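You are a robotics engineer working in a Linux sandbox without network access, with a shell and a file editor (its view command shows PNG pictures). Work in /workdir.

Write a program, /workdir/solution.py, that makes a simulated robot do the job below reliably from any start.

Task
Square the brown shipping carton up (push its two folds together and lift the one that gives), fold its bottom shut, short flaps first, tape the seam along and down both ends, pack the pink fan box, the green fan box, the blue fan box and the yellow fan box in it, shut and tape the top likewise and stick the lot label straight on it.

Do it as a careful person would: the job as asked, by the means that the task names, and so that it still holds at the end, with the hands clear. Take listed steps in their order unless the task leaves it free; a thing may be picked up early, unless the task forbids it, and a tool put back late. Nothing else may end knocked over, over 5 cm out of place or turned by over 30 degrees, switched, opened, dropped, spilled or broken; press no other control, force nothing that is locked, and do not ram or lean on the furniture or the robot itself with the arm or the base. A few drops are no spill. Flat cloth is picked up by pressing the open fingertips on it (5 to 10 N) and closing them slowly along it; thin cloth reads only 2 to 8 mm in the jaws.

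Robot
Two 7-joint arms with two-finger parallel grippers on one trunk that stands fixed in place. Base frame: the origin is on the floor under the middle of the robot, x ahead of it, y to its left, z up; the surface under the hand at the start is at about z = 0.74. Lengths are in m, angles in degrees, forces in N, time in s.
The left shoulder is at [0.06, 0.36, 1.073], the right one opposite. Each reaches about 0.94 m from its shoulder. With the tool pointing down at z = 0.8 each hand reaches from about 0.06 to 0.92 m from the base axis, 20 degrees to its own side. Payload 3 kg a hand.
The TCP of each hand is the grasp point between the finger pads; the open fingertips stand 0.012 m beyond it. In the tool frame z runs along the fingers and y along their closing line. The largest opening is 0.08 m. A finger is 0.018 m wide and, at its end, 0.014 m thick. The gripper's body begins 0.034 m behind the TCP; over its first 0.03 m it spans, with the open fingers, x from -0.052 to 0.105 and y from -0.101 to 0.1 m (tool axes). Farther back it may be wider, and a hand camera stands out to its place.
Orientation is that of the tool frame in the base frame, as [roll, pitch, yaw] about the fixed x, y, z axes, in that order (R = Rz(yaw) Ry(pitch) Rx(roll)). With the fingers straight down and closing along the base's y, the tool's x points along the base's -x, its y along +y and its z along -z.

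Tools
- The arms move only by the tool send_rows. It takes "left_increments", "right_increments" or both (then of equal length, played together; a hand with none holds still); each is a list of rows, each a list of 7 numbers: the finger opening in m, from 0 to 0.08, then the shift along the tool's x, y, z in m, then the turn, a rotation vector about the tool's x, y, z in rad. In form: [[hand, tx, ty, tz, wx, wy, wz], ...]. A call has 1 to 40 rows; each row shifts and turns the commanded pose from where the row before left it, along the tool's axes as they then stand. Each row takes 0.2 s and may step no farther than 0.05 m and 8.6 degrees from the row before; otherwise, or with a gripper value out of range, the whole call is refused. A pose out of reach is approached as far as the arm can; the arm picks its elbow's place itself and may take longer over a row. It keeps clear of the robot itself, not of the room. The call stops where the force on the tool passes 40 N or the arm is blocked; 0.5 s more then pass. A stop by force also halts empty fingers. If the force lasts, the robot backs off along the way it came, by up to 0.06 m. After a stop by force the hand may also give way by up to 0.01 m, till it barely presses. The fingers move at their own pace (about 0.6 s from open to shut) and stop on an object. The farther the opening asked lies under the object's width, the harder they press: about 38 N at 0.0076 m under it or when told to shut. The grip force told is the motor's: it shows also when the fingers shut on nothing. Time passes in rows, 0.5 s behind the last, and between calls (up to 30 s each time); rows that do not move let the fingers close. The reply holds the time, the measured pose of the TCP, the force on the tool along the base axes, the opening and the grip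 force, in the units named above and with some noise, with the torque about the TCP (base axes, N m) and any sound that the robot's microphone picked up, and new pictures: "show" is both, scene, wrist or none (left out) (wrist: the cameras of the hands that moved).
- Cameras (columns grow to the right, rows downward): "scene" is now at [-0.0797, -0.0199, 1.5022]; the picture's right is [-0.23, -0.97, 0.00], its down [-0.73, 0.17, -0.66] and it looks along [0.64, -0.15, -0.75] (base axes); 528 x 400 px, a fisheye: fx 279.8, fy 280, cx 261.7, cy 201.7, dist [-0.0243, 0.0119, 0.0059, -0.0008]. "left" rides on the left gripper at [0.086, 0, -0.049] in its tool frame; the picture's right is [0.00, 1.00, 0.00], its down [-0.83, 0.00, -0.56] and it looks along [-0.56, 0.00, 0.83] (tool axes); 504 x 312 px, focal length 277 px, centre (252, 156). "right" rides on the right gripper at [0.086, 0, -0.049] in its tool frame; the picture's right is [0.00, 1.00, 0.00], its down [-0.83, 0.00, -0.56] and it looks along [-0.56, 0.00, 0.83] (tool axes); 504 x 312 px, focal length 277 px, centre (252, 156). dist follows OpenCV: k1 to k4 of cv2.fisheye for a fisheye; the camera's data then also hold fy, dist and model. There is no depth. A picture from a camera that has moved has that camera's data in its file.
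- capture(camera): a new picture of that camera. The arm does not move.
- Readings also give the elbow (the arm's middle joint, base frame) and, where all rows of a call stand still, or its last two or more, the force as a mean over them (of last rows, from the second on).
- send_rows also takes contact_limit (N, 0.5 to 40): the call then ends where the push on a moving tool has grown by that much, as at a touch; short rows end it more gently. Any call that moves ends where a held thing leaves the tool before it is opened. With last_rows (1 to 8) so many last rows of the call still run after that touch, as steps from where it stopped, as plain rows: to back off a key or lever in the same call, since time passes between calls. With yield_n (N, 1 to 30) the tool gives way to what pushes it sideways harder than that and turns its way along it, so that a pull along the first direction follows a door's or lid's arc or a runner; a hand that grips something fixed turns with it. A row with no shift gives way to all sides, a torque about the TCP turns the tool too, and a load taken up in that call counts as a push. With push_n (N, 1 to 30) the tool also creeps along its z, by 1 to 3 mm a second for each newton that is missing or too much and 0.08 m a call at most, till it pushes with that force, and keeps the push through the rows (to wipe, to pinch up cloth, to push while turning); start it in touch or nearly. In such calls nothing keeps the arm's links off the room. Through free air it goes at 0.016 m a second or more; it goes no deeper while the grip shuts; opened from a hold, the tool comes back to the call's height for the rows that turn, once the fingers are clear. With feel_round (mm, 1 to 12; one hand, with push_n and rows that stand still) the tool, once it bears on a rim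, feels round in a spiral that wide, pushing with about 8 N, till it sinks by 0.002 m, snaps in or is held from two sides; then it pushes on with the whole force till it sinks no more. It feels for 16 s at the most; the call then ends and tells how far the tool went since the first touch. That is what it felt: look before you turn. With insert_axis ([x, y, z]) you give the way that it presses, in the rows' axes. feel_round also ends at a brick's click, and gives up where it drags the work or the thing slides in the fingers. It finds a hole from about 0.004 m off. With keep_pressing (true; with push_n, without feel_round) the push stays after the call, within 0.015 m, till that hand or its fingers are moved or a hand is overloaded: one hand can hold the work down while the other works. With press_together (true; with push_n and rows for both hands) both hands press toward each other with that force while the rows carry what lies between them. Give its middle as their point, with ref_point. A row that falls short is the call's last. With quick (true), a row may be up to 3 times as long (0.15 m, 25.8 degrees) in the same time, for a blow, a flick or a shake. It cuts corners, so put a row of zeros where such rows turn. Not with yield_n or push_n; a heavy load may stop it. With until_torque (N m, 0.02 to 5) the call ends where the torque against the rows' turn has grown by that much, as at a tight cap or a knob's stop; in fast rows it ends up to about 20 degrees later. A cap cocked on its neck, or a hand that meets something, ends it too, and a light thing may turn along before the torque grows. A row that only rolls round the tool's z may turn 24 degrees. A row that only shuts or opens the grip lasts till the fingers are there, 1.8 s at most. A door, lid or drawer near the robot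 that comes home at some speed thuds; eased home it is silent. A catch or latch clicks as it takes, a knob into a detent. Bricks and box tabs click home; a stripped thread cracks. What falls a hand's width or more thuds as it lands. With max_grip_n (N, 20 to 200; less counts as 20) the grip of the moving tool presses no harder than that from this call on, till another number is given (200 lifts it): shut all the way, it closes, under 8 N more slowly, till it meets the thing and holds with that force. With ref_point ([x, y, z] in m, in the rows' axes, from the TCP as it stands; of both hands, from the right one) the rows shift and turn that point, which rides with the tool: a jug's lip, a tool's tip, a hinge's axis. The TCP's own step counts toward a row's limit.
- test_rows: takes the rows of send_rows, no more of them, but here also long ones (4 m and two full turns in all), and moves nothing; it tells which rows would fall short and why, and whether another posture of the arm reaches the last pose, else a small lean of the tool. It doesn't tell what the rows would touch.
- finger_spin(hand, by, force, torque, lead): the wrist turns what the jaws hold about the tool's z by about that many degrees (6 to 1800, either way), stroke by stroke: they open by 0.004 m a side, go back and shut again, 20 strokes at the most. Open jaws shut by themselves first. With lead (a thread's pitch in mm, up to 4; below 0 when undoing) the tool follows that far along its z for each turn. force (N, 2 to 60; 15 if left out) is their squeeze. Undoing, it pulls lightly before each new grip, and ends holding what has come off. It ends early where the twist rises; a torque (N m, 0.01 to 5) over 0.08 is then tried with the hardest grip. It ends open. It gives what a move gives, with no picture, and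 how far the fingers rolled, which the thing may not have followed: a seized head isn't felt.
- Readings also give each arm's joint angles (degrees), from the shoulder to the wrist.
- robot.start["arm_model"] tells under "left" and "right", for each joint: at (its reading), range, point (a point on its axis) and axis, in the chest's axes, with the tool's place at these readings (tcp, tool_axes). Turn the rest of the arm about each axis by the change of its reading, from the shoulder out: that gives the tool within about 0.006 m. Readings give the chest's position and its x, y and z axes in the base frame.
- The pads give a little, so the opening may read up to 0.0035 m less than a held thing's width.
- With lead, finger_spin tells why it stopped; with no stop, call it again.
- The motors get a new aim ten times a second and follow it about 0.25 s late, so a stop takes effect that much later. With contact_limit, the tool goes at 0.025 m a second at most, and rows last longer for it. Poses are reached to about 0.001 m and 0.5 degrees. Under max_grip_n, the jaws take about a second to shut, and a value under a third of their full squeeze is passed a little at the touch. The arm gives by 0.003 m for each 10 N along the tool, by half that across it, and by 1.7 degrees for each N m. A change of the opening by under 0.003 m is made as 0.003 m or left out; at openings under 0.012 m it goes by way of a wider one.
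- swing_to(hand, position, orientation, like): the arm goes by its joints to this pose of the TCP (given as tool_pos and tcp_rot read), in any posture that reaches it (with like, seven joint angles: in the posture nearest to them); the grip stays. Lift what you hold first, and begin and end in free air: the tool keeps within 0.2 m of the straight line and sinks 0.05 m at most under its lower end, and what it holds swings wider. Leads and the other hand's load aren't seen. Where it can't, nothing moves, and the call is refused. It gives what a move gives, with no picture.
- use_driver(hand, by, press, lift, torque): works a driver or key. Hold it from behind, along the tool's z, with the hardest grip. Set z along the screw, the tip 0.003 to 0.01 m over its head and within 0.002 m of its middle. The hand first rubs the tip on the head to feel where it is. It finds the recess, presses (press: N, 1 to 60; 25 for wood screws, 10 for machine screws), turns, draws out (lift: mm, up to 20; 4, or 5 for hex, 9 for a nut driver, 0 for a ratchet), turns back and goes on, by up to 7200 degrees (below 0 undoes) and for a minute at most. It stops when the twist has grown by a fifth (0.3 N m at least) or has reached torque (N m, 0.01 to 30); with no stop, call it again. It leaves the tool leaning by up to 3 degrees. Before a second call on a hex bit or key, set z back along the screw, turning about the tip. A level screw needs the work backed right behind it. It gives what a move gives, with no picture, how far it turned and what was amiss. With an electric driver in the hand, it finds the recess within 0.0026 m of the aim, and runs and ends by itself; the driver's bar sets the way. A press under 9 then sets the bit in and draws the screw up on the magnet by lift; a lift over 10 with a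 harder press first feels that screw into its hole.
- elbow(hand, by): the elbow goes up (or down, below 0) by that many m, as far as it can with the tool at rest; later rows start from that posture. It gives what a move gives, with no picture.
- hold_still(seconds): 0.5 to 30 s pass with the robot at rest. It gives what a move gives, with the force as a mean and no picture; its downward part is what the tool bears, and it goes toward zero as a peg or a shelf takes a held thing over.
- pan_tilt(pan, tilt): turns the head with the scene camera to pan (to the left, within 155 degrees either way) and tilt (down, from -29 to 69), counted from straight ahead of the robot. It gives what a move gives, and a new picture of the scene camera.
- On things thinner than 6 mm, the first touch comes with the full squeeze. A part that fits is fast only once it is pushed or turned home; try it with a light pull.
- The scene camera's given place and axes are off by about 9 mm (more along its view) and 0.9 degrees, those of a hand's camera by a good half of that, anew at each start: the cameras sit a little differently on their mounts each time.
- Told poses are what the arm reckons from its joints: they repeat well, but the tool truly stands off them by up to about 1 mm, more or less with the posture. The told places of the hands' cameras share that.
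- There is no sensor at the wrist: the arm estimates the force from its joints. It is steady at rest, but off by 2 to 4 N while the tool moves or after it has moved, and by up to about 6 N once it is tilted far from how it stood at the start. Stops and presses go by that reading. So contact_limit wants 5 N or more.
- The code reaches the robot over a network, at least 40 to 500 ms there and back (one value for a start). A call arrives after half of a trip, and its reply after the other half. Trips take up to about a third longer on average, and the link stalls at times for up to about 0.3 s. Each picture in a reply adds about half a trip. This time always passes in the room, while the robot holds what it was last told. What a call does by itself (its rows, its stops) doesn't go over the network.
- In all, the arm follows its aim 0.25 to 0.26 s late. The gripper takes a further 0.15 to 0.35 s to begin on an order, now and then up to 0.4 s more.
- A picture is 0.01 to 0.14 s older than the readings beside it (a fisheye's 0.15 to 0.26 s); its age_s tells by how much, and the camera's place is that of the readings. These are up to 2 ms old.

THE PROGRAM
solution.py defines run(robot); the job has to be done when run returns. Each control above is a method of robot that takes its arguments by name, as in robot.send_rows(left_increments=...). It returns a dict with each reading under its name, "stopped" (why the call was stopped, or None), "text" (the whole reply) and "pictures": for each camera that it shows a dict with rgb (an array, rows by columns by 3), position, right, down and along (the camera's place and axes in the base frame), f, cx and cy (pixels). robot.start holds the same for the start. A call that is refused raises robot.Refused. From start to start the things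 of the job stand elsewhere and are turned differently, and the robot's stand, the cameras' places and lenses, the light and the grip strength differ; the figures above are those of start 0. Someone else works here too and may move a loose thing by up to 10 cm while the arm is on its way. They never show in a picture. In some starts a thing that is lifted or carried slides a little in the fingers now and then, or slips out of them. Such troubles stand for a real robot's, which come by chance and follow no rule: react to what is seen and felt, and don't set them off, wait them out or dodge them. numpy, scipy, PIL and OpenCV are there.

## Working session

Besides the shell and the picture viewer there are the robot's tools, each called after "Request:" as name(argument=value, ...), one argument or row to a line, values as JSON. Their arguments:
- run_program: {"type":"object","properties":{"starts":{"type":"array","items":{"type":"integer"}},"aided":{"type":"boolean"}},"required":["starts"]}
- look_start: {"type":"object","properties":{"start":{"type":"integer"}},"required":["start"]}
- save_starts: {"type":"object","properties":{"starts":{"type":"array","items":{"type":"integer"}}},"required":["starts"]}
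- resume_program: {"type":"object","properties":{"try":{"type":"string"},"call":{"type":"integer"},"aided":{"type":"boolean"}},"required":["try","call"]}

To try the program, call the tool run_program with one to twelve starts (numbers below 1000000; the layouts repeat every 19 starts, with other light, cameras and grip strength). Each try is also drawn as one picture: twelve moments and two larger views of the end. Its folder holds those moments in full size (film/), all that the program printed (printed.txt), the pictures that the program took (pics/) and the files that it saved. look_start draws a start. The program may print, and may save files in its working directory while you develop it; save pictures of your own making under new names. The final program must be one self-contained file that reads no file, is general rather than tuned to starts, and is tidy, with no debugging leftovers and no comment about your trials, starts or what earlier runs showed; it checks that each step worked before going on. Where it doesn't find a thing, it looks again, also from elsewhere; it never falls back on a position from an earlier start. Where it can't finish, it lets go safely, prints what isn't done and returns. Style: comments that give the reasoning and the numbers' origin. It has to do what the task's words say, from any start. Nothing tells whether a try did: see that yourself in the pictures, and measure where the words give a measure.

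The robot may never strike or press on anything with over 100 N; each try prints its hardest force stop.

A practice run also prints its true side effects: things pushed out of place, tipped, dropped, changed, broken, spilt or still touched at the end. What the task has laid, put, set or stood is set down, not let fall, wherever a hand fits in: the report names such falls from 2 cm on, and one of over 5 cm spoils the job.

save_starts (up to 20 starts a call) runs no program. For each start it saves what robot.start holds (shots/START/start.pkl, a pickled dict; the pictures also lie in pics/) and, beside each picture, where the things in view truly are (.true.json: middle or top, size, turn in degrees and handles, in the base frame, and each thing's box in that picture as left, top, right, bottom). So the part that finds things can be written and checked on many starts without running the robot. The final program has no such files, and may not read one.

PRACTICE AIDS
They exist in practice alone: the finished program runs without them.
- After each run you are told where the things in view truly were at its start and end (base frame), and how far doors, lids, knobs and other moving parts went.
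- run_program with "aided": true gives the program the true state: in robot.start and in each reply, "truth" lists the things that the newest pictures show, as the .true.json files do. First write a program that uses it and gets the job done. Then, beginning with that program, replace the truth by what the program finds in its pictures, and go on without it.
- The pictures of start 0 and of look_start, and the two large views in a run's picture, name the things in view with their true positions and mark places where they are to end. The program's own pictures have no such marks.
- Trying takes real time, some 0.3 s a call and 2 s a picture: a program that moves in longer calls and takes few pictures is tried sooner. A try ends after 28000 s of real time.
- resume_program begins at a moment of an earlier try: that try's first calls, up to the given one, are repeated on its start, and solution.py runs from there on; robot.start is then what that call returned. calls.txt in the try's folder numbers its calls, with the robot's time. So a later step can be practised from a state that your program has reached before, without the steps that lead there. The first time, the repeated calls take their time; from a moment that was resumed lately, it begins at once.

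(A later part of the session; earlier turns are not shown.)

```bash
cd /workdir && cut -c1-230 runs/074_start3/log.txt | sed 's/  */ /g'; cat runs/074_start3/calls.txt | tail -5; grep -h "pick_gun" runs/073_start3/log.txt | head -8 | cut -c1-130 | sed 's/  */ /g'
```

```text
STEP 0
 416.2 swing park>fly:1301 R [ 0.36 -0.58 1.16] F[ 1 -2 -1] o0.080 J[-32 -34 -3 138 -2 76 -75] 
 417.2 send_ park>fly:1302 R [ 0.36 -0.58 1.161] F[ 1 -2 -2] o0.080 J[-32 -34 -3 138 -2 76 -74] 
 419.0 swing pick_gun>fly:1301 R [ 0.481 -0.618 1.1 ] F[ 0 -3 -2] o0.080 J[-31 -10 0 126 0 65 -61] 
 423.2 send_ pick_gun>fly:1302 R [ 0.481 -0.617 0.92 ] F[ 1 -1 -2] o0.050 J[-30 4 -1 138 0 37 -61] 
 424.4 send_ exp>pick_gun:1694 R [ 0.481 -0.617 0.92 ] F[ 1 -1 -1] o0.050 J[-30 4 -1 138 0 37 -61] 
FIT gun ['p000_r', 'p001_s'] [ 0.5801 -0.5408 28.8559] m0.93 n264 | true [0.581, -0.54, 0.769] 29.0 0 
 428.3 send_ exp>pick_gun:1694 R [ 0.481 -0.616 0.815] F[ 0 -1 -1] o0.050 J[-30 19 -1 139 1 22 -61] 
FIT gun ['p002_r', 'p003_s'] [ 0.5792 -0.541 28.9262] m0.90 n154 | true [0.581, -0.54, 0.769] 29.0 0 
 432.2 send_ exp>pick_gun:1703 R [ 0.48 -0.616 0.768] F[ 2 -1 0] o0.050 J[-30 26 -1 137 2 16 -61] 
 435.7 send_ exp>pick_gun:1704 R [ 0.48 -0.616 0.768] F[ 1 -1 0] o0.022 J[-31 26 0 137 2 16 -62] 
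 439.0 send_ exp>pick_gun:1705 R [ 0.52 -0.594 0.895] F[ 1 0 -2] o0.017 J[-32 10 4 138 13 29 -68] STOP stopped in row 14 (right hand): the held thing left the tool; the commanded pose is now the measured one
176 428.6 s capture
177 429.0 s capture
178 432.2 s send_rows
179 435.7 s send_rows
180 439.0 s send_rows
 418.9 swing pick_gun>fly:1301 R [ 0.482 -0.617 1.101] F[ 0 -2 -2] o0.080 J[-31 -10 0 126 0 65 -60] 
 423.0 send_ pick_gun>fly:1302 R [ 0.481 -0.617 0.92 ] F[ 0 -1 -1] o0.050 J[-30 4 -1 138 0 38 -61] 
 424.2 send_ exp>pick_gun:1694 R [ 0.481 -0.617 0.92 ] F[ 0 -1 -2] o0.050 J[-30 4 -1 138 0 38 -61] 
 428.3 send_ exp>pick_gun:1694 R [ 0.481 -0.616 0.815] F[ 1 -1 -2] o0.050 J[-30 19 -1 138 1 23 -61] 
 432.2 send_ exp>pick_gun:1703 R [ 0.48 -0.616 0.769] F[ 3 -1 -1] o0.050 J[-30 26 -1 137 1 17 -62] 
 435.7 send_ exp>pick_gun:1704 R [ 0.48 -0.616 0.768] F[ 3 -1 0] o0.022 J[-30 26 -1 137 1 17 -62] 
 442.1 send_ exp>pick_gun:1705 R [ 0.6 -0.549 0.981] F[-1 -1 -1] o0.022 J[-32 6 11 130 36 32 -80] 
 444.0 send_ exp>pick_gun:1706 R [ 0.6 -0.549 0.98 ] F[ 0 -2 -1] o0.022 J[-32 6 11 130 36 32 -80] 
```

```bash
cd /workdir; ls; wc -l src/*.py; cat src/g_job.py
```

```text
L.py
S.py
aik.py
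col.py
dbg.py
dev.py
e1.py
e10.py
e11.py
e12.py
e13.py
e14.py
e15.py
e16.py
e17.py
e18.py
e19.py
e2.py
e20.py
e21.py
e22.py
e23.py
e24.py
e25.py
e26.py
e2_turn.py
e3.py
e4.py
e5.py
e6.py
e7.py
e8.py
e9.py
ed.py
edge.py
ex.py
k1.py
k10.py
k11.py
k12.py
k13.py
k14.py
k15.py
k16.py
k17.py
k18.py
k19.py
k2.py
k20.py
k21.py
k22.py
k23.py
k24.py
k25.py
k26.py
k27.py
k28.py
k29.py
k3.py
k30.py
k31.py
k32.py
k33.py
k34.py
k35.py
k36.py
k37.py
k38.py
k39.py
k4.py
k40.py
k41.py
k5.py
k6.py
k7.py
k8.py
k9.py
kin.py
last.sh
lay.py
lay0.pkl
lg.sh
lib0.py
lib1.py
lib2.py
lib3.py
lib4.py
lib5.py
lq.sh
mk.sh
mont.py
off.py
pics
runs
shots
solution.py
src
start0
tile.py
v
viz.py
works.pkl
x1.py
x2.py
x3.py
  190 src/a_base.py
  220 src/b_vision.py
  140 src/c_rig.py
  192 src/d_things.py
  241 src/e_poses.py
  251 src/f_plan.py
  673 src/g_job.py
 1907 total


# ---------------------------------------------------------------- the job

GOOD_MATCH = 0.5  # a rightly placed shape finds edges under 0.7 to 1 of its outline, a wrong one under far less
OPEN, FOLDED, SHUT = (0, 0, 0, 0), (88, 50, 88, 50), (90, 90, 90, 90)
# For each box in turn: the end it goes to, where it is set down, and where its inner side is then pushed to.
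PLACES = ((-1, 0.027, 0.07), (1, 0.027, 0.07), (-1, 0.027, 0.024), (1, 0.022, None))
# Each hand sees its half of the table from three sides: the point looked at, and the headings.
VIEWS = {"left": ((0.54, 0.08, TABLE), (-170, -80, 30)), "right": ((0.54, -0.35, TABLE), (170, 80, -30))}


def apart(spot, other):
    """How far two spots differ; a turn counts as the way of a point 0.1 out."""
    return np.linalg.norm((spot - other)[:2]) + 0.1 * abs(math.radians(wrap(spot[2] - other[2])))


def aligned(spot, like):
    """The spot of a thing that looks the same from both ends, with the heading nearer to that of another."""
    return np.append(spot[:2], like[2] + wrap(spot[2] - like[2], 180))


def within_reach(hand, pose):
    """A pose in free air, drawn towards the shoulder till the arm reaches it at ease."""
    inward = heading(bearing(SHOULDER[hand] - pose.position))
    poses = [pose.moved(inward * distance) for distance in np.arange(0, 0.25, 0.02)]
    return next((near for near in poses if posture(hand, near.position, near.R)[1] >= MARGIN), pose)


def both(make, *keys):
    """The two hands' paths through the poses `make(side, *key)`."""
    return {hand: [make(side, *key) for key in keys] for hand, side in SIDE.items()}


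def found(thing):
    return thing.match > GOOD_MATCH and thing.evidence >= 12


class Job:
    def __init__(self, robot):
        self.rig = Rig(robot)
        self.table = self.carton = self.gun = self.label = self.leaflet = self.work = None  # spots
        self.boxes = {}  # the spots of the fan boxes that are still on the table
        self.stance, self.skew, self.flaps = None, 0, OPEN  # the flat carton has no stance
        self.pictures = []  # those of the latest look

    # ------------------------------------------------------------ getting about

    def rise(self, *hands):
        low = {hand: within_reach(hand, self.rig.aim[hand].raised(CLEAR_Z))
               for hand in hands if self.rig.aim[hand].position[2] < CLEAR_Z - 0.005}
        if low:
            self.rig.move(**low)

    def fly(self, wrist=None, **paths):
        """Up, through free air and down to the start of each hand's path, and along it.

        `wrist` is a wish for the angle of the last joint.
        """
        self.rise(*paths)
        for hand, path in paths.items():
            pose = path if isinstance(path, Pose) else path[0]
            options = postures(hand, pose.position, pose.R)
            if not options:
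                raise Trouble(f"the {hand} arm cannot reach {pose.position.round(2)}")
            joints, _ = options[0] if wrist is None else min(options, key=lambda option: abs(option[0][6] - wrist))
            self.rig.swing(hand, within_reach(hand, pose.raised(max(CLEAR_Z, pose.position[2]))), joints)
        self.rig.move(**paths)

    def park(self, *hands):
        away = {hand: PARK[hand] for hand in hands if np.linalg.norm(self.rig.aim[hand].position - PARK[hand].position) > 0.005}
        if away:
            self.fly(**away)

    def let_go(self):
        """After trouble the hands draw back along their fingers and go to their parking places."""
        for hand in HANDS:
            with contextlib.suppress(Trouble):
                pose = self.rig.aim[hand] = self.rig.pose(hand)
                if pose.position[2] < CLEAR_Z - 0.005:
                    self.rig.move(**{hand: pose.moved(Z * 0.01 - pose.R[:, 2] * 0.03)}, step=0.01, loose=True)
                    self.rise(hand)
        for hand in HANDS:
            with contextlib.suppress(Trouble):
                self.park(hand)

    # ------------------------------------------------------------ looking

    def outlooks(self):
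        """Pictures of the table from one place after another, for as long as they are asked for."""
        self.park(*HANDS)
        yield self.rig.picture("scene")
        for hand, (target, yaws) in VIEWS.items():
            for yaw in yaws:
                self.fly(**{hand: gaze(np.array(target), yaw, 0.48)})
                yield self.rig.picture(hand)
            self.park(hand)

    def locate(self, what, finder, pictures=()):
        """Searches the whole table for a thing, in the given pictures and then in new ones."""
        for picture in itertools.chain(pictures, self.outlooks()):
            with contextlib.suppress(Trouble):
                thing = finder(picture, self.table)
                fit([thing], [picture])
                if found(thing):
                    self.park(*HANDS)
                    return thing
        raise Trouble(f"{what} was not found")

    def locate_box(self, colour, pictures=()):
        return self.locate(f"the {colour} fan box", partial(find_box, colour), pictures)

    def refit(self, thing, *cameras, steps=(0.02, 0.02, 10), variants=((),)):
        """Fits a thing to new pictures. Someone may have moved it by 0.1 m, so the search starts all round."""
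        self.pictures = [self.rig.picture(name) for name in cameras]
        shifts = (0, -0.04, 0.04, -0.08, 0.08)
        guesses = [(*shifted(thing.spot, along, left), *more) for along in shifts for left in shifts for more in variants]
        search(thing, self.pictures, guesses, steps)
        fit([thing], self.pictures)
        return found(thing)

    def survey(self):
        """Finds everything, and learns how the cameras sit on their mounts from seeing it all from many sides."""
        self.rig.call("pan_tilt", pan=-12, tilt=48)
        pictures = list(self.outlooks())
        self.table = find_table(pictures[0])
        carton = self.locate("the flat carton", find_flat_carton, pictures)
        gun, label = self.locate("the tape gun", find_gun, pictures), self.locate("the label", find_label, pictures)
        boxes = [self.locate_box(colour, pictures) for colour in BOX_COLOURS]
        if crease_side(carton.spot, pictures[:1]) < 0:
            carton.values[2] += 180
        fit([carton, gun, label, *boxes], pictures, (0.03, 0.02, 0.008, 0.004), list(self.rig.cameras.values()))
        self.table = find_table(pictures[0])
        leaflet = find_leaflet(pictures[0], self.table)
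        fit([leaflet], pictures[:1])
        self.carton, self.gun, self.label, self.leaflet = carton.spot, gun.spot, label.spot, leaflet.spot
        self.carton[2] = 85 + wrap(self.carton[2] - 85)
        self.boxes = {box.colour: box.spot for box in boxes}

    def carton_shape(self):
        if self.stance is None:
            return lying("card", FLAT_CARTON, self.carton)
        return made_up(self.stance, self.carton, self.flaps, self.skew)

    def measure(self):
        """Looks at the carton with the head and from beyond both ends, and takes its spot, skew and flaps from that."""
        flat = self.stance is None
        for turn in (0, -30, 30):
            carton = self.carton_shape()
            seen_as = (*self.carton[:2], (85 if flat else self.carton[2]) + turn)
            self.fly(**{hand: within_reach(hand, watching(side, seen_as, 0.8 if flat else 0.87)) for hand, side in SIDE.items()})
            steps = (0.02, 0.02, 10) if flat else (0.02, 0.02, 10, 0 if self.stance.shut else 8, 20, 20, 20, 20)
            skews = [(skew,) for skew in (0, 25, 50, 70, 85)] if self.stance == TUBE else [()]  # it may have sunk back
            if self.refit(carton, "scene", *HANDS, steps=steps, variants=skews):
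                break
        else:
            if not flat:
                raise Trouble("the carton does not stand as it should")
            carton = self.locate("the flat carton", find_flat_carton)
        self.carton = aligned(carton.spot, self.carton)
        if not flat:
            self.skew, self.flaps = carton.values[3], np.minimum(carton.values[4:], 90)

    def confirm(self):
        """A last look before the hands touch the carton."""
        carton = self.carton_shape()
        carton.spread[3:] = 1
        if not (self.refit(carton, "scene") or self.refit(carton, "scene", *HANDS)) or apart(carton.spot, self.carton) > 0.02:
            raise Trouble("the carton is not where it was")

    # ------------------------------------------------------------ making room

    def fixed_blocks(self):
        """What has to stay where it is."""
        return feeder_blocks(self.label) + leaflet_blocks(self.leaflet) + gun_blocks(self.gun)

    def blocks_around(self, colour):
        """All that lies on the table but one box."""
        others = [box_block(spot) for other, spot in self.boxes.items() if other != colour]
        return self.fixed_blocks() + others + [carton_block(self.carton, self.stance)]

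    def pick_box(self, colour, choose):
        """Grips a fan box as `choose(spot)` says, looking at it from above and again just before the fingers go round it."""
        rig = self.rig
        for _ in range(6):
            grip = choose(self.boxes[colour])
            self.fly(left=on_box(self.boxes[colour], grip).raised(0.9))
            for z in (0.9, 0.815):
                spot = self.boxes[colour]
                rig.move(left=[on_box(spot, grip).raised(rig.aim["left"].position[2]), on_box(spot, grip).raised(z)])
                box = lying(colour, FAN_BOX, spot)
                seen = self.refit(box, "left")
                self.boxes[colour] = aligned((box if seen else self.locate_box(colour)).spot, spot)
                if not seen or apart(self.boxes[colour], spot) > 0.012:
                    break
            else:
                pose = on_box(self.boxes[colour], grip)
                with contextlib.suppress(Touched):
                    rig.move(left=[pose.raised(0.81), pose], step=0.005, contact_limit=10)
                    if 0.033 < rig.grip("left", 0, 20) < 0.049:  # the box is 0.045 wide, or 0.038 on its side
                        return grip
                    rig.grip("left", pose.opening)
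        raise Trouble(f"the {colour} fan box could not be picked up")

    def carry_box(self, pose):
        """Lifts the box to the pose's height and takes it there, turning the way that the wrist's last joint allows."""
        rig = self.rig
        start = rig.aim["left"].raised(max(pose.position[2], 0.87))
        rig.move(left=[rig.aim["left"].raised(min(0.87, start.position[2])), within_reach("left", start)], step=0.02)
        joints, _ = posture("left", pose.position, pose.R)
        if joints is None:
            raise Trouble(f"the left arm cannot reach {pose.position.round(2)}")
        change = joints - rig.joints("left")
        middle = between(rig.aim["left"], pose, 0.5)._replace(R=rot(Z, (change[6] - change[0] - change[2]) / 2) @ start.R)
        rig.move(left=[middle.opened(0), pose.opened(0)], step=0.03)
        if rig.opening("left") < 0.03:
            raise Dropped("the box has slipped out")

    def set_box_down(self, spot, grip):
        pose = on_box(spot, grip)
        self.carry_box(pose.raised(0.87))
        self.rig.move(left=pose.opened(0).raised(0.83))
        with contextlib.suppress(Touched):  # a box that has slid in the fingers meets the table sooner
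            self.rig.move(left=pose.opened(0), step=0.005, contact_limit=8)
        self.rig.grip("left", pose.opening)
        self.rise("left")

    def slide_box(self, colour):
        """Draws a box out of a tight place with a fingertip on its top."""
        pose, shift = plan_slide(self.boxes[colour], self.table, self.blocks_around(colour))
        self.fly(left=[pose.raised(0.9), pose.moved(Z * 0.02)])
        self.rig.move(left=[pose, pose.moved(shift), pose.moved(shift + Z * 0.02)], step=0.005)

    def move_box(self, colour, taken):
        """Works towards a box lying clear of the spheres `taken`, where it is easy to pick up for packing."""
        blocks, goals = self.blocks_around(colour), []

        def choose(spot):
            grip = plan_grip(spot, OTHER_GRIPS, blocks)
            goals.append(plan_box_place(spot, grip, taken, self.table, blocks))
            return grip

        try:
            grip = self.pick_box(colour, choose)
            self.set_box_down(goals[-1], grip)
        except NoRoom:
            self.slide_box(colour)
        except Dropped:
            print(f"The {colour} fan box slipped out of the fingers.")

    def locate_boxes(self):
        self.park(*HANDS)
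        scene = self.rig.picture("scene")
        self.boxes = {colour: self.locate_box(colour, [scene]).spot for colour in self.boxes}

    def clear_away(self, *uses):
        """Moves the boxes that are in the way of some uses of space, beginning with the outermost."""
        taken = np.concatenate([filled(use)[0] for use in uses])
        for _ in range(9):
            self.locate_boxes()
            in_the_way = [colour for colour, spot in self.boxes.items() if gap(taken, [box_block(spot)]) < ROOM]
            if not in_the_way:
                return
            self.move_box(max(in_the_way, key=lambda colour: self.boxes[colour][1]), taken)
        raise Trouble("the fan boxes could not be cleared away")

    def drag(self, goal, top):
        """Slides the carton to a spot, with both hands pressing on it down to a height."""
        def hands(*shares, z=top):
            return {hand: [dragging(hand, drag_points(self.carton, goal, share)[hand] + Z * z) for share in shares] for hand in HANDS}

        self.fly(**hands(0, z=top + 0.025))
        self.confirm()
        self.rig.move(**hands(0), step=0.004)
        self.rig.move(**hands(*np.linspace(0, 1, 2 + int(abs(goal[2] - self.carton[2]) / 5))[1:]), step=0.008)
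        self.rig.move(**hands(1, z=top + 0.025), step=0.01)
        self.carton = goal
        self.measure()

    def make_room(self):
        """Chooses where to work, clears that of boxes and brings the flat carton to where it can be squared up."""
< truncated lines 396-532 >
...s):
            return both(at_corner, *[(self.carton, *key) for key in keys])

        self.fly(**corners((-0.08, 0.2, 0.023, -25), (-0.03, 0.1, 0.023, -25), (-0.015, 0.05, 0.023, -25)))
        self.confirm()
        short = (0, 0.05), (0.02, 0.045), (0.024, 0.03), (0.024, 0.01), (0.024, -0.008)
        rig.move(**corners(*[(*pair, 0.023, -25) for pair in short]), step=0.005)
        rig.move(**corners(*[(0.024, -0.008, 0.023, -25 - 18 * min(1, 2 * share), 0.08 - 0.06 * share)
                             for share in np.linspace(0, 1, 16)[1:]]), loose=True)
        # The far finger, 0.034 from the near one's back, now stays put on its flap while the near one slips out.
        height, across = 0.034 * sind(43) - 0.008, 0.034 * cosd(43) + 0.023
        rig.move(**corners(*[(0.024, height, across, -43 + 36 * min(1, 1.6 * share), 0.02 + 0.044 * share, True)
                             for share in np.linspace(0, 1, 13)[1:]]), loose=True)
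        rig.move(**corners((0.024, 0.004, across - 0.003, -7, 0.064, True)), step=0.003, loose=True)
        rig.wait(6)
        away = (0.024, 0.03, 0.055), (0, 0.08, 0.06), (-0.05, 0.15, 0.05), (-0.08, 0.22, 0.05)
        rig.move(**corners(*[(*key, -7, 0.064, True) for key in away]), step=0.01, loose=True)
        self.flaps = (88, 0, 88, 49)
        self.measure()
        if min(self.flaps[::2]) < 60 or self.flaps[3] < 35:
            raise Trouble("the short flaps have not stayed down")

    def fold_long_top_flaps(self):
        """The right hand presses the far flap home and so holds the carton against the push on the near one."""
        rig, descents = self.rig, self.fly_over_long_flaps((0, 30))
        rig.move(right=descents["right"])
        rig.move(right=self.long_flap_path(-1, (35,), (50,), (60,), (66, 0.05), (75, 0.05), (85, 0.05), (90, 0.05, -0.006)), step=0.008)
        rig.move(left=descents["left"])
        keys = [(angle,) for angle in range(0, 61, 10)] + [(angle, 0.047) for angle in (66, 75, 86)]
        rig.move(left=self.long_flap_path(1, *keys), step=0.008)
        self.release_long_flaps()

    # ------------------------------------------------------------ tape

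    def pick_gun(self):
        """Grips the handle loosely, lets the gun swing nose down in the jaws, and then grips it hard."""
        rig = self.rig
        for _ in range(5):
            self.fly(right=pivoting(self.gun, NOMINAL_HOLD, 0).opened(0.05).raised(0.92))
            for z in (0.92, 0.815):
                spot = self.gun
                pose = pivoting(spot, NOMINAL_HOLD, 0).opened(0.05)
                rig.move(right=[pose.raised(rig.aim["right"].position[2]), pose.raised(z)])
                gun = lying("gun", GUN + Z * GUN_Z, spot)
                seen = self.refit(gun, "right", "scene")
                self.gun = (gun if seen else self.locate("the tape gun", find_gun)).spot
                if not seen or apart(self.gun, spot) > 0.012:
                    break
            else:
                pose = pivoting(self.gun, NOMINAL_HOLD, 0).opened(0.05)
                with contextlib.suppress(Touched):
                    rig.move(right=[pose.raised(0.81), pose], step=0.005, contact_limit=10)
                    if 0.016 < rig.grip("right", 0, 20) < 0.028:  # the handle is 0.022 wide
                        rig.move(right=[pivoting(self.gun, NOMINAL_HOLD, pitch) for pitch in np.linspace(0, NOMINAL_HOLD[0], 14)[1:]], step=0.012)
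                        rig.grip("right", 0)
                        return
                    rig.grip("right", 0.05)
        raise Trouble("the tape gun could not be picked up")

    def measure_hold(self, hold):
        rig = self.rig
        self.fly(left=watching(1, self.carton))
        before = dict(rig.aim)
        rig.move(**SHOWING, step=0.03)
        gun, pictures = carried("gun", GUN, rig.pose("right"), gun_holding, hold, (6, 0.006, 0.004)), [rig.picture("left")]
        rig.move(**before, step=0.03)
        search(gun, pictures, [(hold[0] + turn, *hold[1:]) for turn in range(-20, 21, 5)], (3, 0.006, 0))
        fit([gun], pictures, (0.008, 0.005, 0.003))
        if not found(gun):
            raise Trouble("the tape gun does not sit in the hand as it should")
        return gun.values

    def return_gun(self, hold):
        rig = self.rig
        upright = pivoting(self.gun, hold, hold[0])
        rig.move(right=[upright.moved(Z * 0.1), upright.moved(Z * 0.02)], step=0.03)
        rig.move(right=upright.moved(Z * 0.002), step=0.004)
        rig.grip("right", 0, 20)
        rig.move(right=[pivoting(self.gun, hold, pitch) for pitch in np.linspace(hold[0], 0, 14)[1:]], step=0.012, loose=True)
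        rig.grip("right", 0.05)
        self.rise("right")

    def run_tape(self, hold):
        """Up the left end, along the seam and down the right end, while the left hand holds the flaps and the carton."""
        rig, radius = self.rig, ROLLER_RADIUS
        gun, holder = partial(rolling, self.carton, self.stance, hold), partial(holding, self.carton, self.stance)
        wall = HALF_LENGTH + radius
        # With its last joint near -175 the left wrist bulges away from the gun.
        self.fly(left=standing_by(self.carton, self.stance), wrist=-175)
        rig.move(right=gun_approach(self.carton, self.stance, hold), step=0.03)
        rig.move(left=holder(0.06, yaw=50), step=0.02)
        rig.move(left=[holder(-0.008, yaw=50), holder(-0.014)], step=0.005, turn=3)
        rig.move(right=[gun(wall, -LEFT_LEG, -80, 0, 6.3), gun(wall, -0.006, -80, 0, 6.3)], step=0.005)
        # The card's edge is soft, so the roller cuts the corner.
        rig.move(right=[gun(HALF_LENGTH - 0.008 * sind(a) + radius * cosd(a), radius * sind(a) - 0.006 * cosd(a), -80, a, 5.8)
                        for a in range(10, 91, 10)] + [gun(0.075, radius, -80, 90, 5.8)], step=0.004)
        rig.move(left=[holder(0.02), standing_by(self.carton, self.stance)], step=0.02)
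        # The gun lies back on the way, so that the roller can get round the second corner.
        rig.move(right=[gun(0.075 - 0.187 * share, radius, 42 * share - 80, 90, 5.8) for share in np.linspace(0, 1, 8)[1:]], step=0.006)
        rig.move(left=holder(0.02, 0.02), step=0.02)
        rig.move(left=holder(-0.016, 0.02), step=0.004)
        rig.move(right=[gun(-0.132, -0.001, -38), gun(-0.145, 0, -38), gun(-0.14, -0.012, -38)], step=0.003)
        rig.move(right=[gun(-wall, -0.014, -38, 180, 9), gun(-wall, -RIGHT_LEG, -38, 180, 9)], step=0.005)
        rig.move(right=gun(-wall - 0.09, -RIGHT_LEG, -38), step=0.008)  # the tape tears on the blade
        rig.move(right=gun_approach(self.carton, self.stance, hold)[0], left=holder(0.03, 0.02))

    def tape(self):
        self.park("right")
        self.pick_gun()
        hold = NOMINAL_HOLD
        try:
            self.rig.move(right=self.rig.aim["right"].moved(Z * 0.06), step=0.015)
            self.rig.move(right=gun_approach(self.carton, self.stance, hold)[0], step=0.025)
            hold = self.measure_hold(hold)
            self.run_tape(hold)
            hold = self.measure_hold(hold)
        finally:
            self.return_gun(hold)
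        self.flaps = SHUT
        self.measure()
        if min(self.flaps) < 78 or not is_taped(self.carton, LEVELS[self.stance][2], self.pictures):
            raise Trouble("the tape does not hold the seam")

    # ------------------------------------------------------------ packing

    def packed(self):
        """The colours that the left hand sees inside the carton, from above it."""
        self.fly(left=inside(self.carton, 1.02, 0, opening=0.08))
        picture = self.rig.picture("left")
        floor = grid(self.carton, np.arange(-0.115, 0.116, 0.005), np.arange(-0.08, 0.081, 0.005), 0.785)
        # A box's top covers 230 of these points; print and shadows take up to half of them.
        return [colour for colour in BOX_COLOURS if picture.sample(picture.mask(colour) * picture.clear, floor).sum() > 40]

    def pack(self, colour):
        """The first two boxes go to the ends, the others between them."""
        if colour not in self.boxes:
            return
        for _ in range(6):
            self.locate_boxes()
            try:
                grip = self.pick_box(colour, lambda spot: plan_grip(spot, PACKING_GRIPS, self.blocks_around(colour)))
                self.lay_in(colour, grip, *PLACES[-len(self.boxes)])
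            except NoRoom:
                self.move_box(colour, rims(self.carton_shape().quads()))
                continue
            except Dropped:
                print(f"The {colour} fan box slipped out of the fingers.")
            if colour in self.packed():
                del self.boxes[colour]
                return self.measure()
        raise Trouble(f"the {colour} fan box could not be packed")

    def lay_in(self, colour, grip, side, along, pushed_to):
        rig = self.rig

        def at(z, along, roll=0, opening=0.0, across=0.027):
            return inside(self.carton, z, side * along, across, side * roll, opening)

        self.carry_box(at(0.99, 0.014, 13))
        box = carried(colour, FAN_BOX, rig.pose("left"), box_holding, (grip[1], grip[3], 0), (0.01, 0.005, 8))
        fit([box], [rig.picture("left")])
        # Box and hand share the 0.17 between the long walls only if it is held 0.009 to 0.045 beyond its middle.
        if found(box) and not (0.011 < box.values[0] < 0.043 and abs(box.values[2]) < 12):
            return self.set_box_down(self.boxes[colour], grip)
        # The hand's body is nearly as long as the carton, so it gets off the middle only by leaning.
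        rig.move(left=at(0.84, 0.014, 13), step=0.012)
        with contextlib.suppress(Touched):
            rig.move(left=[at(0.825, along, 13), at(0.783, along, 13)], step=0.005, contact_limit=10)
        rig.grip("left", 0.058)
        rig.move(left=[at(0.815, along - 0.005, 13, 0.058), at(0.83, 0, 0, 0.058)], step=0.008)
        if pushed_to:  # the fingers go down shut beside the box and push it by opening
            opening = min(0.08, 2 * pushed_to)
            shift = pushed_to - 0.002 - opening / 2
            rig.grip("left", 0)
            with contextlib.suppress(Touched):
                rig.move(left=[at(0.82, -0.012), at(0.777, -0.012, across=0.024)], step=0.005, contact_limit=10)
                rig.move(left=[at(0.777, shift * share - 0.012, 0, opening * share, 0.024) for share in (*np.linspace(0.1, 1, 10), 1, 1)], loose=True)
            rig.move(left=at(0.8, shift - 0.018, 0, opening - 0.01), step=0.01, loose=True)
        rig.move(left=at(1.0, 0, 0, None), step=0.03)

    # ------------------------------------------------------------ the label

    def peel_label(self):
        rig = self.rig
        for _ in range(3):
            self.fly(left=gaze(np.append(self.label[:2], LABEL_Z), self.label[2], 0.34, 15))
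            label = lying("white", LABEL, self.label)
            seen = self.refit(label, "left", "scene")
            self.label = aligned((label if seen else self.locate("the label", find_label)).spot, self.label)
            if seen:
                break
        goal = plan_labelling(self.carton, self.label, self.table, self.fixed_blocks())
        if goal is not self.carton:
            self.drag(goal, LEVELS[UPRIGHT][2] - 0.003)
        self.park("right")
        self.fly(left=[peeling(self.label, -0.035, 0.04).moved(Z * 0.12), peeling(self.label, -0.035, 0.04).moved(Z * 0.03)])
        rig.move(left=[peeling(self.label, pulled, 0.04) for pulled in (-0.035, 0)], step=0.005, contact_limit=10)
        rig.grip("left", 0)
        rig.move(left=[peeling(self.label, pulled) for pulled in (0.02, 0.06, 0.115)], step=0.004)
        rig.move(left=rig.aim["left"].moved(Z * 0.06 - heading(self.label[2]) * 0.03), step=0.01)

    def stick_label(self):
        """The left hand lays the hanging end on and pays the label out; the right one dabs it down."""
        self.peel_label()
        rig, lay, dab = self.rig, partial(laying, self.carton), partial(dabbing, self.carton)
        self.fly(left=lay(0, 0.181), right=dab(-0.1, 0.1))
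        rig.move(left=lay(0, 0.096), step=0.02)
        # The fingertips stay 0.099, the label's free length, from where its end has come down.
        way = (-0.0105, 0.0874), (-0.001, 0.076), (0.007, 0.0655), (0.0145, 0.055), (0.021, 0.045), (0.026, 0.032), (0.031, 0.028)
        rig.move(left=[lay(*key) for key in way], step=0.004)
        rig.move(right=[dab(-0.08, 0.04), dab(-0.052, 0.012)], step=0.02)
        rig.move(right=[dab(-0.052, -0.003), dab(-0.052, 0.005), dab(-0.03, 0.005), dab(-0.03, -0.003)], step=0.003)
        rig.grip("left", 0.014)
        rig.move(left=[lay(0.055, 0.028, 0.014), lay(0.09, 0.03, 0.014)], step=0.003)
        rig.move(left=lay(0.2, 0.15, 0.014))
        for along in (-0.01, 0.01, 0.03, 0.045):
            rig.move(right=[rig.aim["right"].moved(Z * 0.015), dab(along, 0.012), dab(along, -0.003)], step=0.005)
        self.measure()
        label = lying("white", LABEL + Z * (LEVELS[UPRIGHT][2] - LABEL_Z), shifted(self.carton, 0, -LABEL_ACROSS))
        fit([label], self.pictures)
        if not found(label) or abs(label.spot[2] - self.carton[2]) > 5:
            raise Trouble("the label does not lie straight on the carton")

    def attempt(self, step):
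        """Does a step; after trouble the hands let go, the carton is looked at anew and the step is begun again."""
        for tries_left in (3, 2, 1, 0):
            try:
                if tries_left < 3 and self.carton is not None:
                    self.measure()
                return step()
            except (Trouble, self.rig.robot.Refused) as trouble:
                self.let_go()
                if not tries_left:
                    raise Trouble(trouble) from None
                print(f"Trying again because {trouble}.")

    def steps(self):
        return [("look at the table", self.survey), ("square the carton up", self.square_up),
                ("stand it bottom up", partial(self.turn, TURNS[0])), ("fold the short bottom flaps", self.fold_short_flaps),
                ("fold the long bottom flaps", self.fold_long_flaps), ("tape the bottom", self.tape),
                ("lay it on its side", partial(self.turn, TURNS[1])), ("stand it upright", partial(self.turn, TURNS[2])),
                *[(f"pack the {colour} fan box", partial(self.pack, colour)) for colour in BOX_COLOURS],
                ("fold the short top flaps", self.fold_short_top_flaps), ("fold the long top flaps", self.fold_long_top_flaps),
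                ("tape the top", self.tape), ("stick the label on", self.stick_label),
                ("clear the hands", partial(self.park, *HANDS))]


def run(robot):
    job = Job(robot)
    steps = job.steps()
    for i, (_, step) in enumerate(steps):
        try:
            job.attempt(step)
        except Trouble as trouble:
            print(f"Stopped because {trouble}. Not done: " + "; ".join(name for name, _ in steps[i:]) + ".")
            return
```

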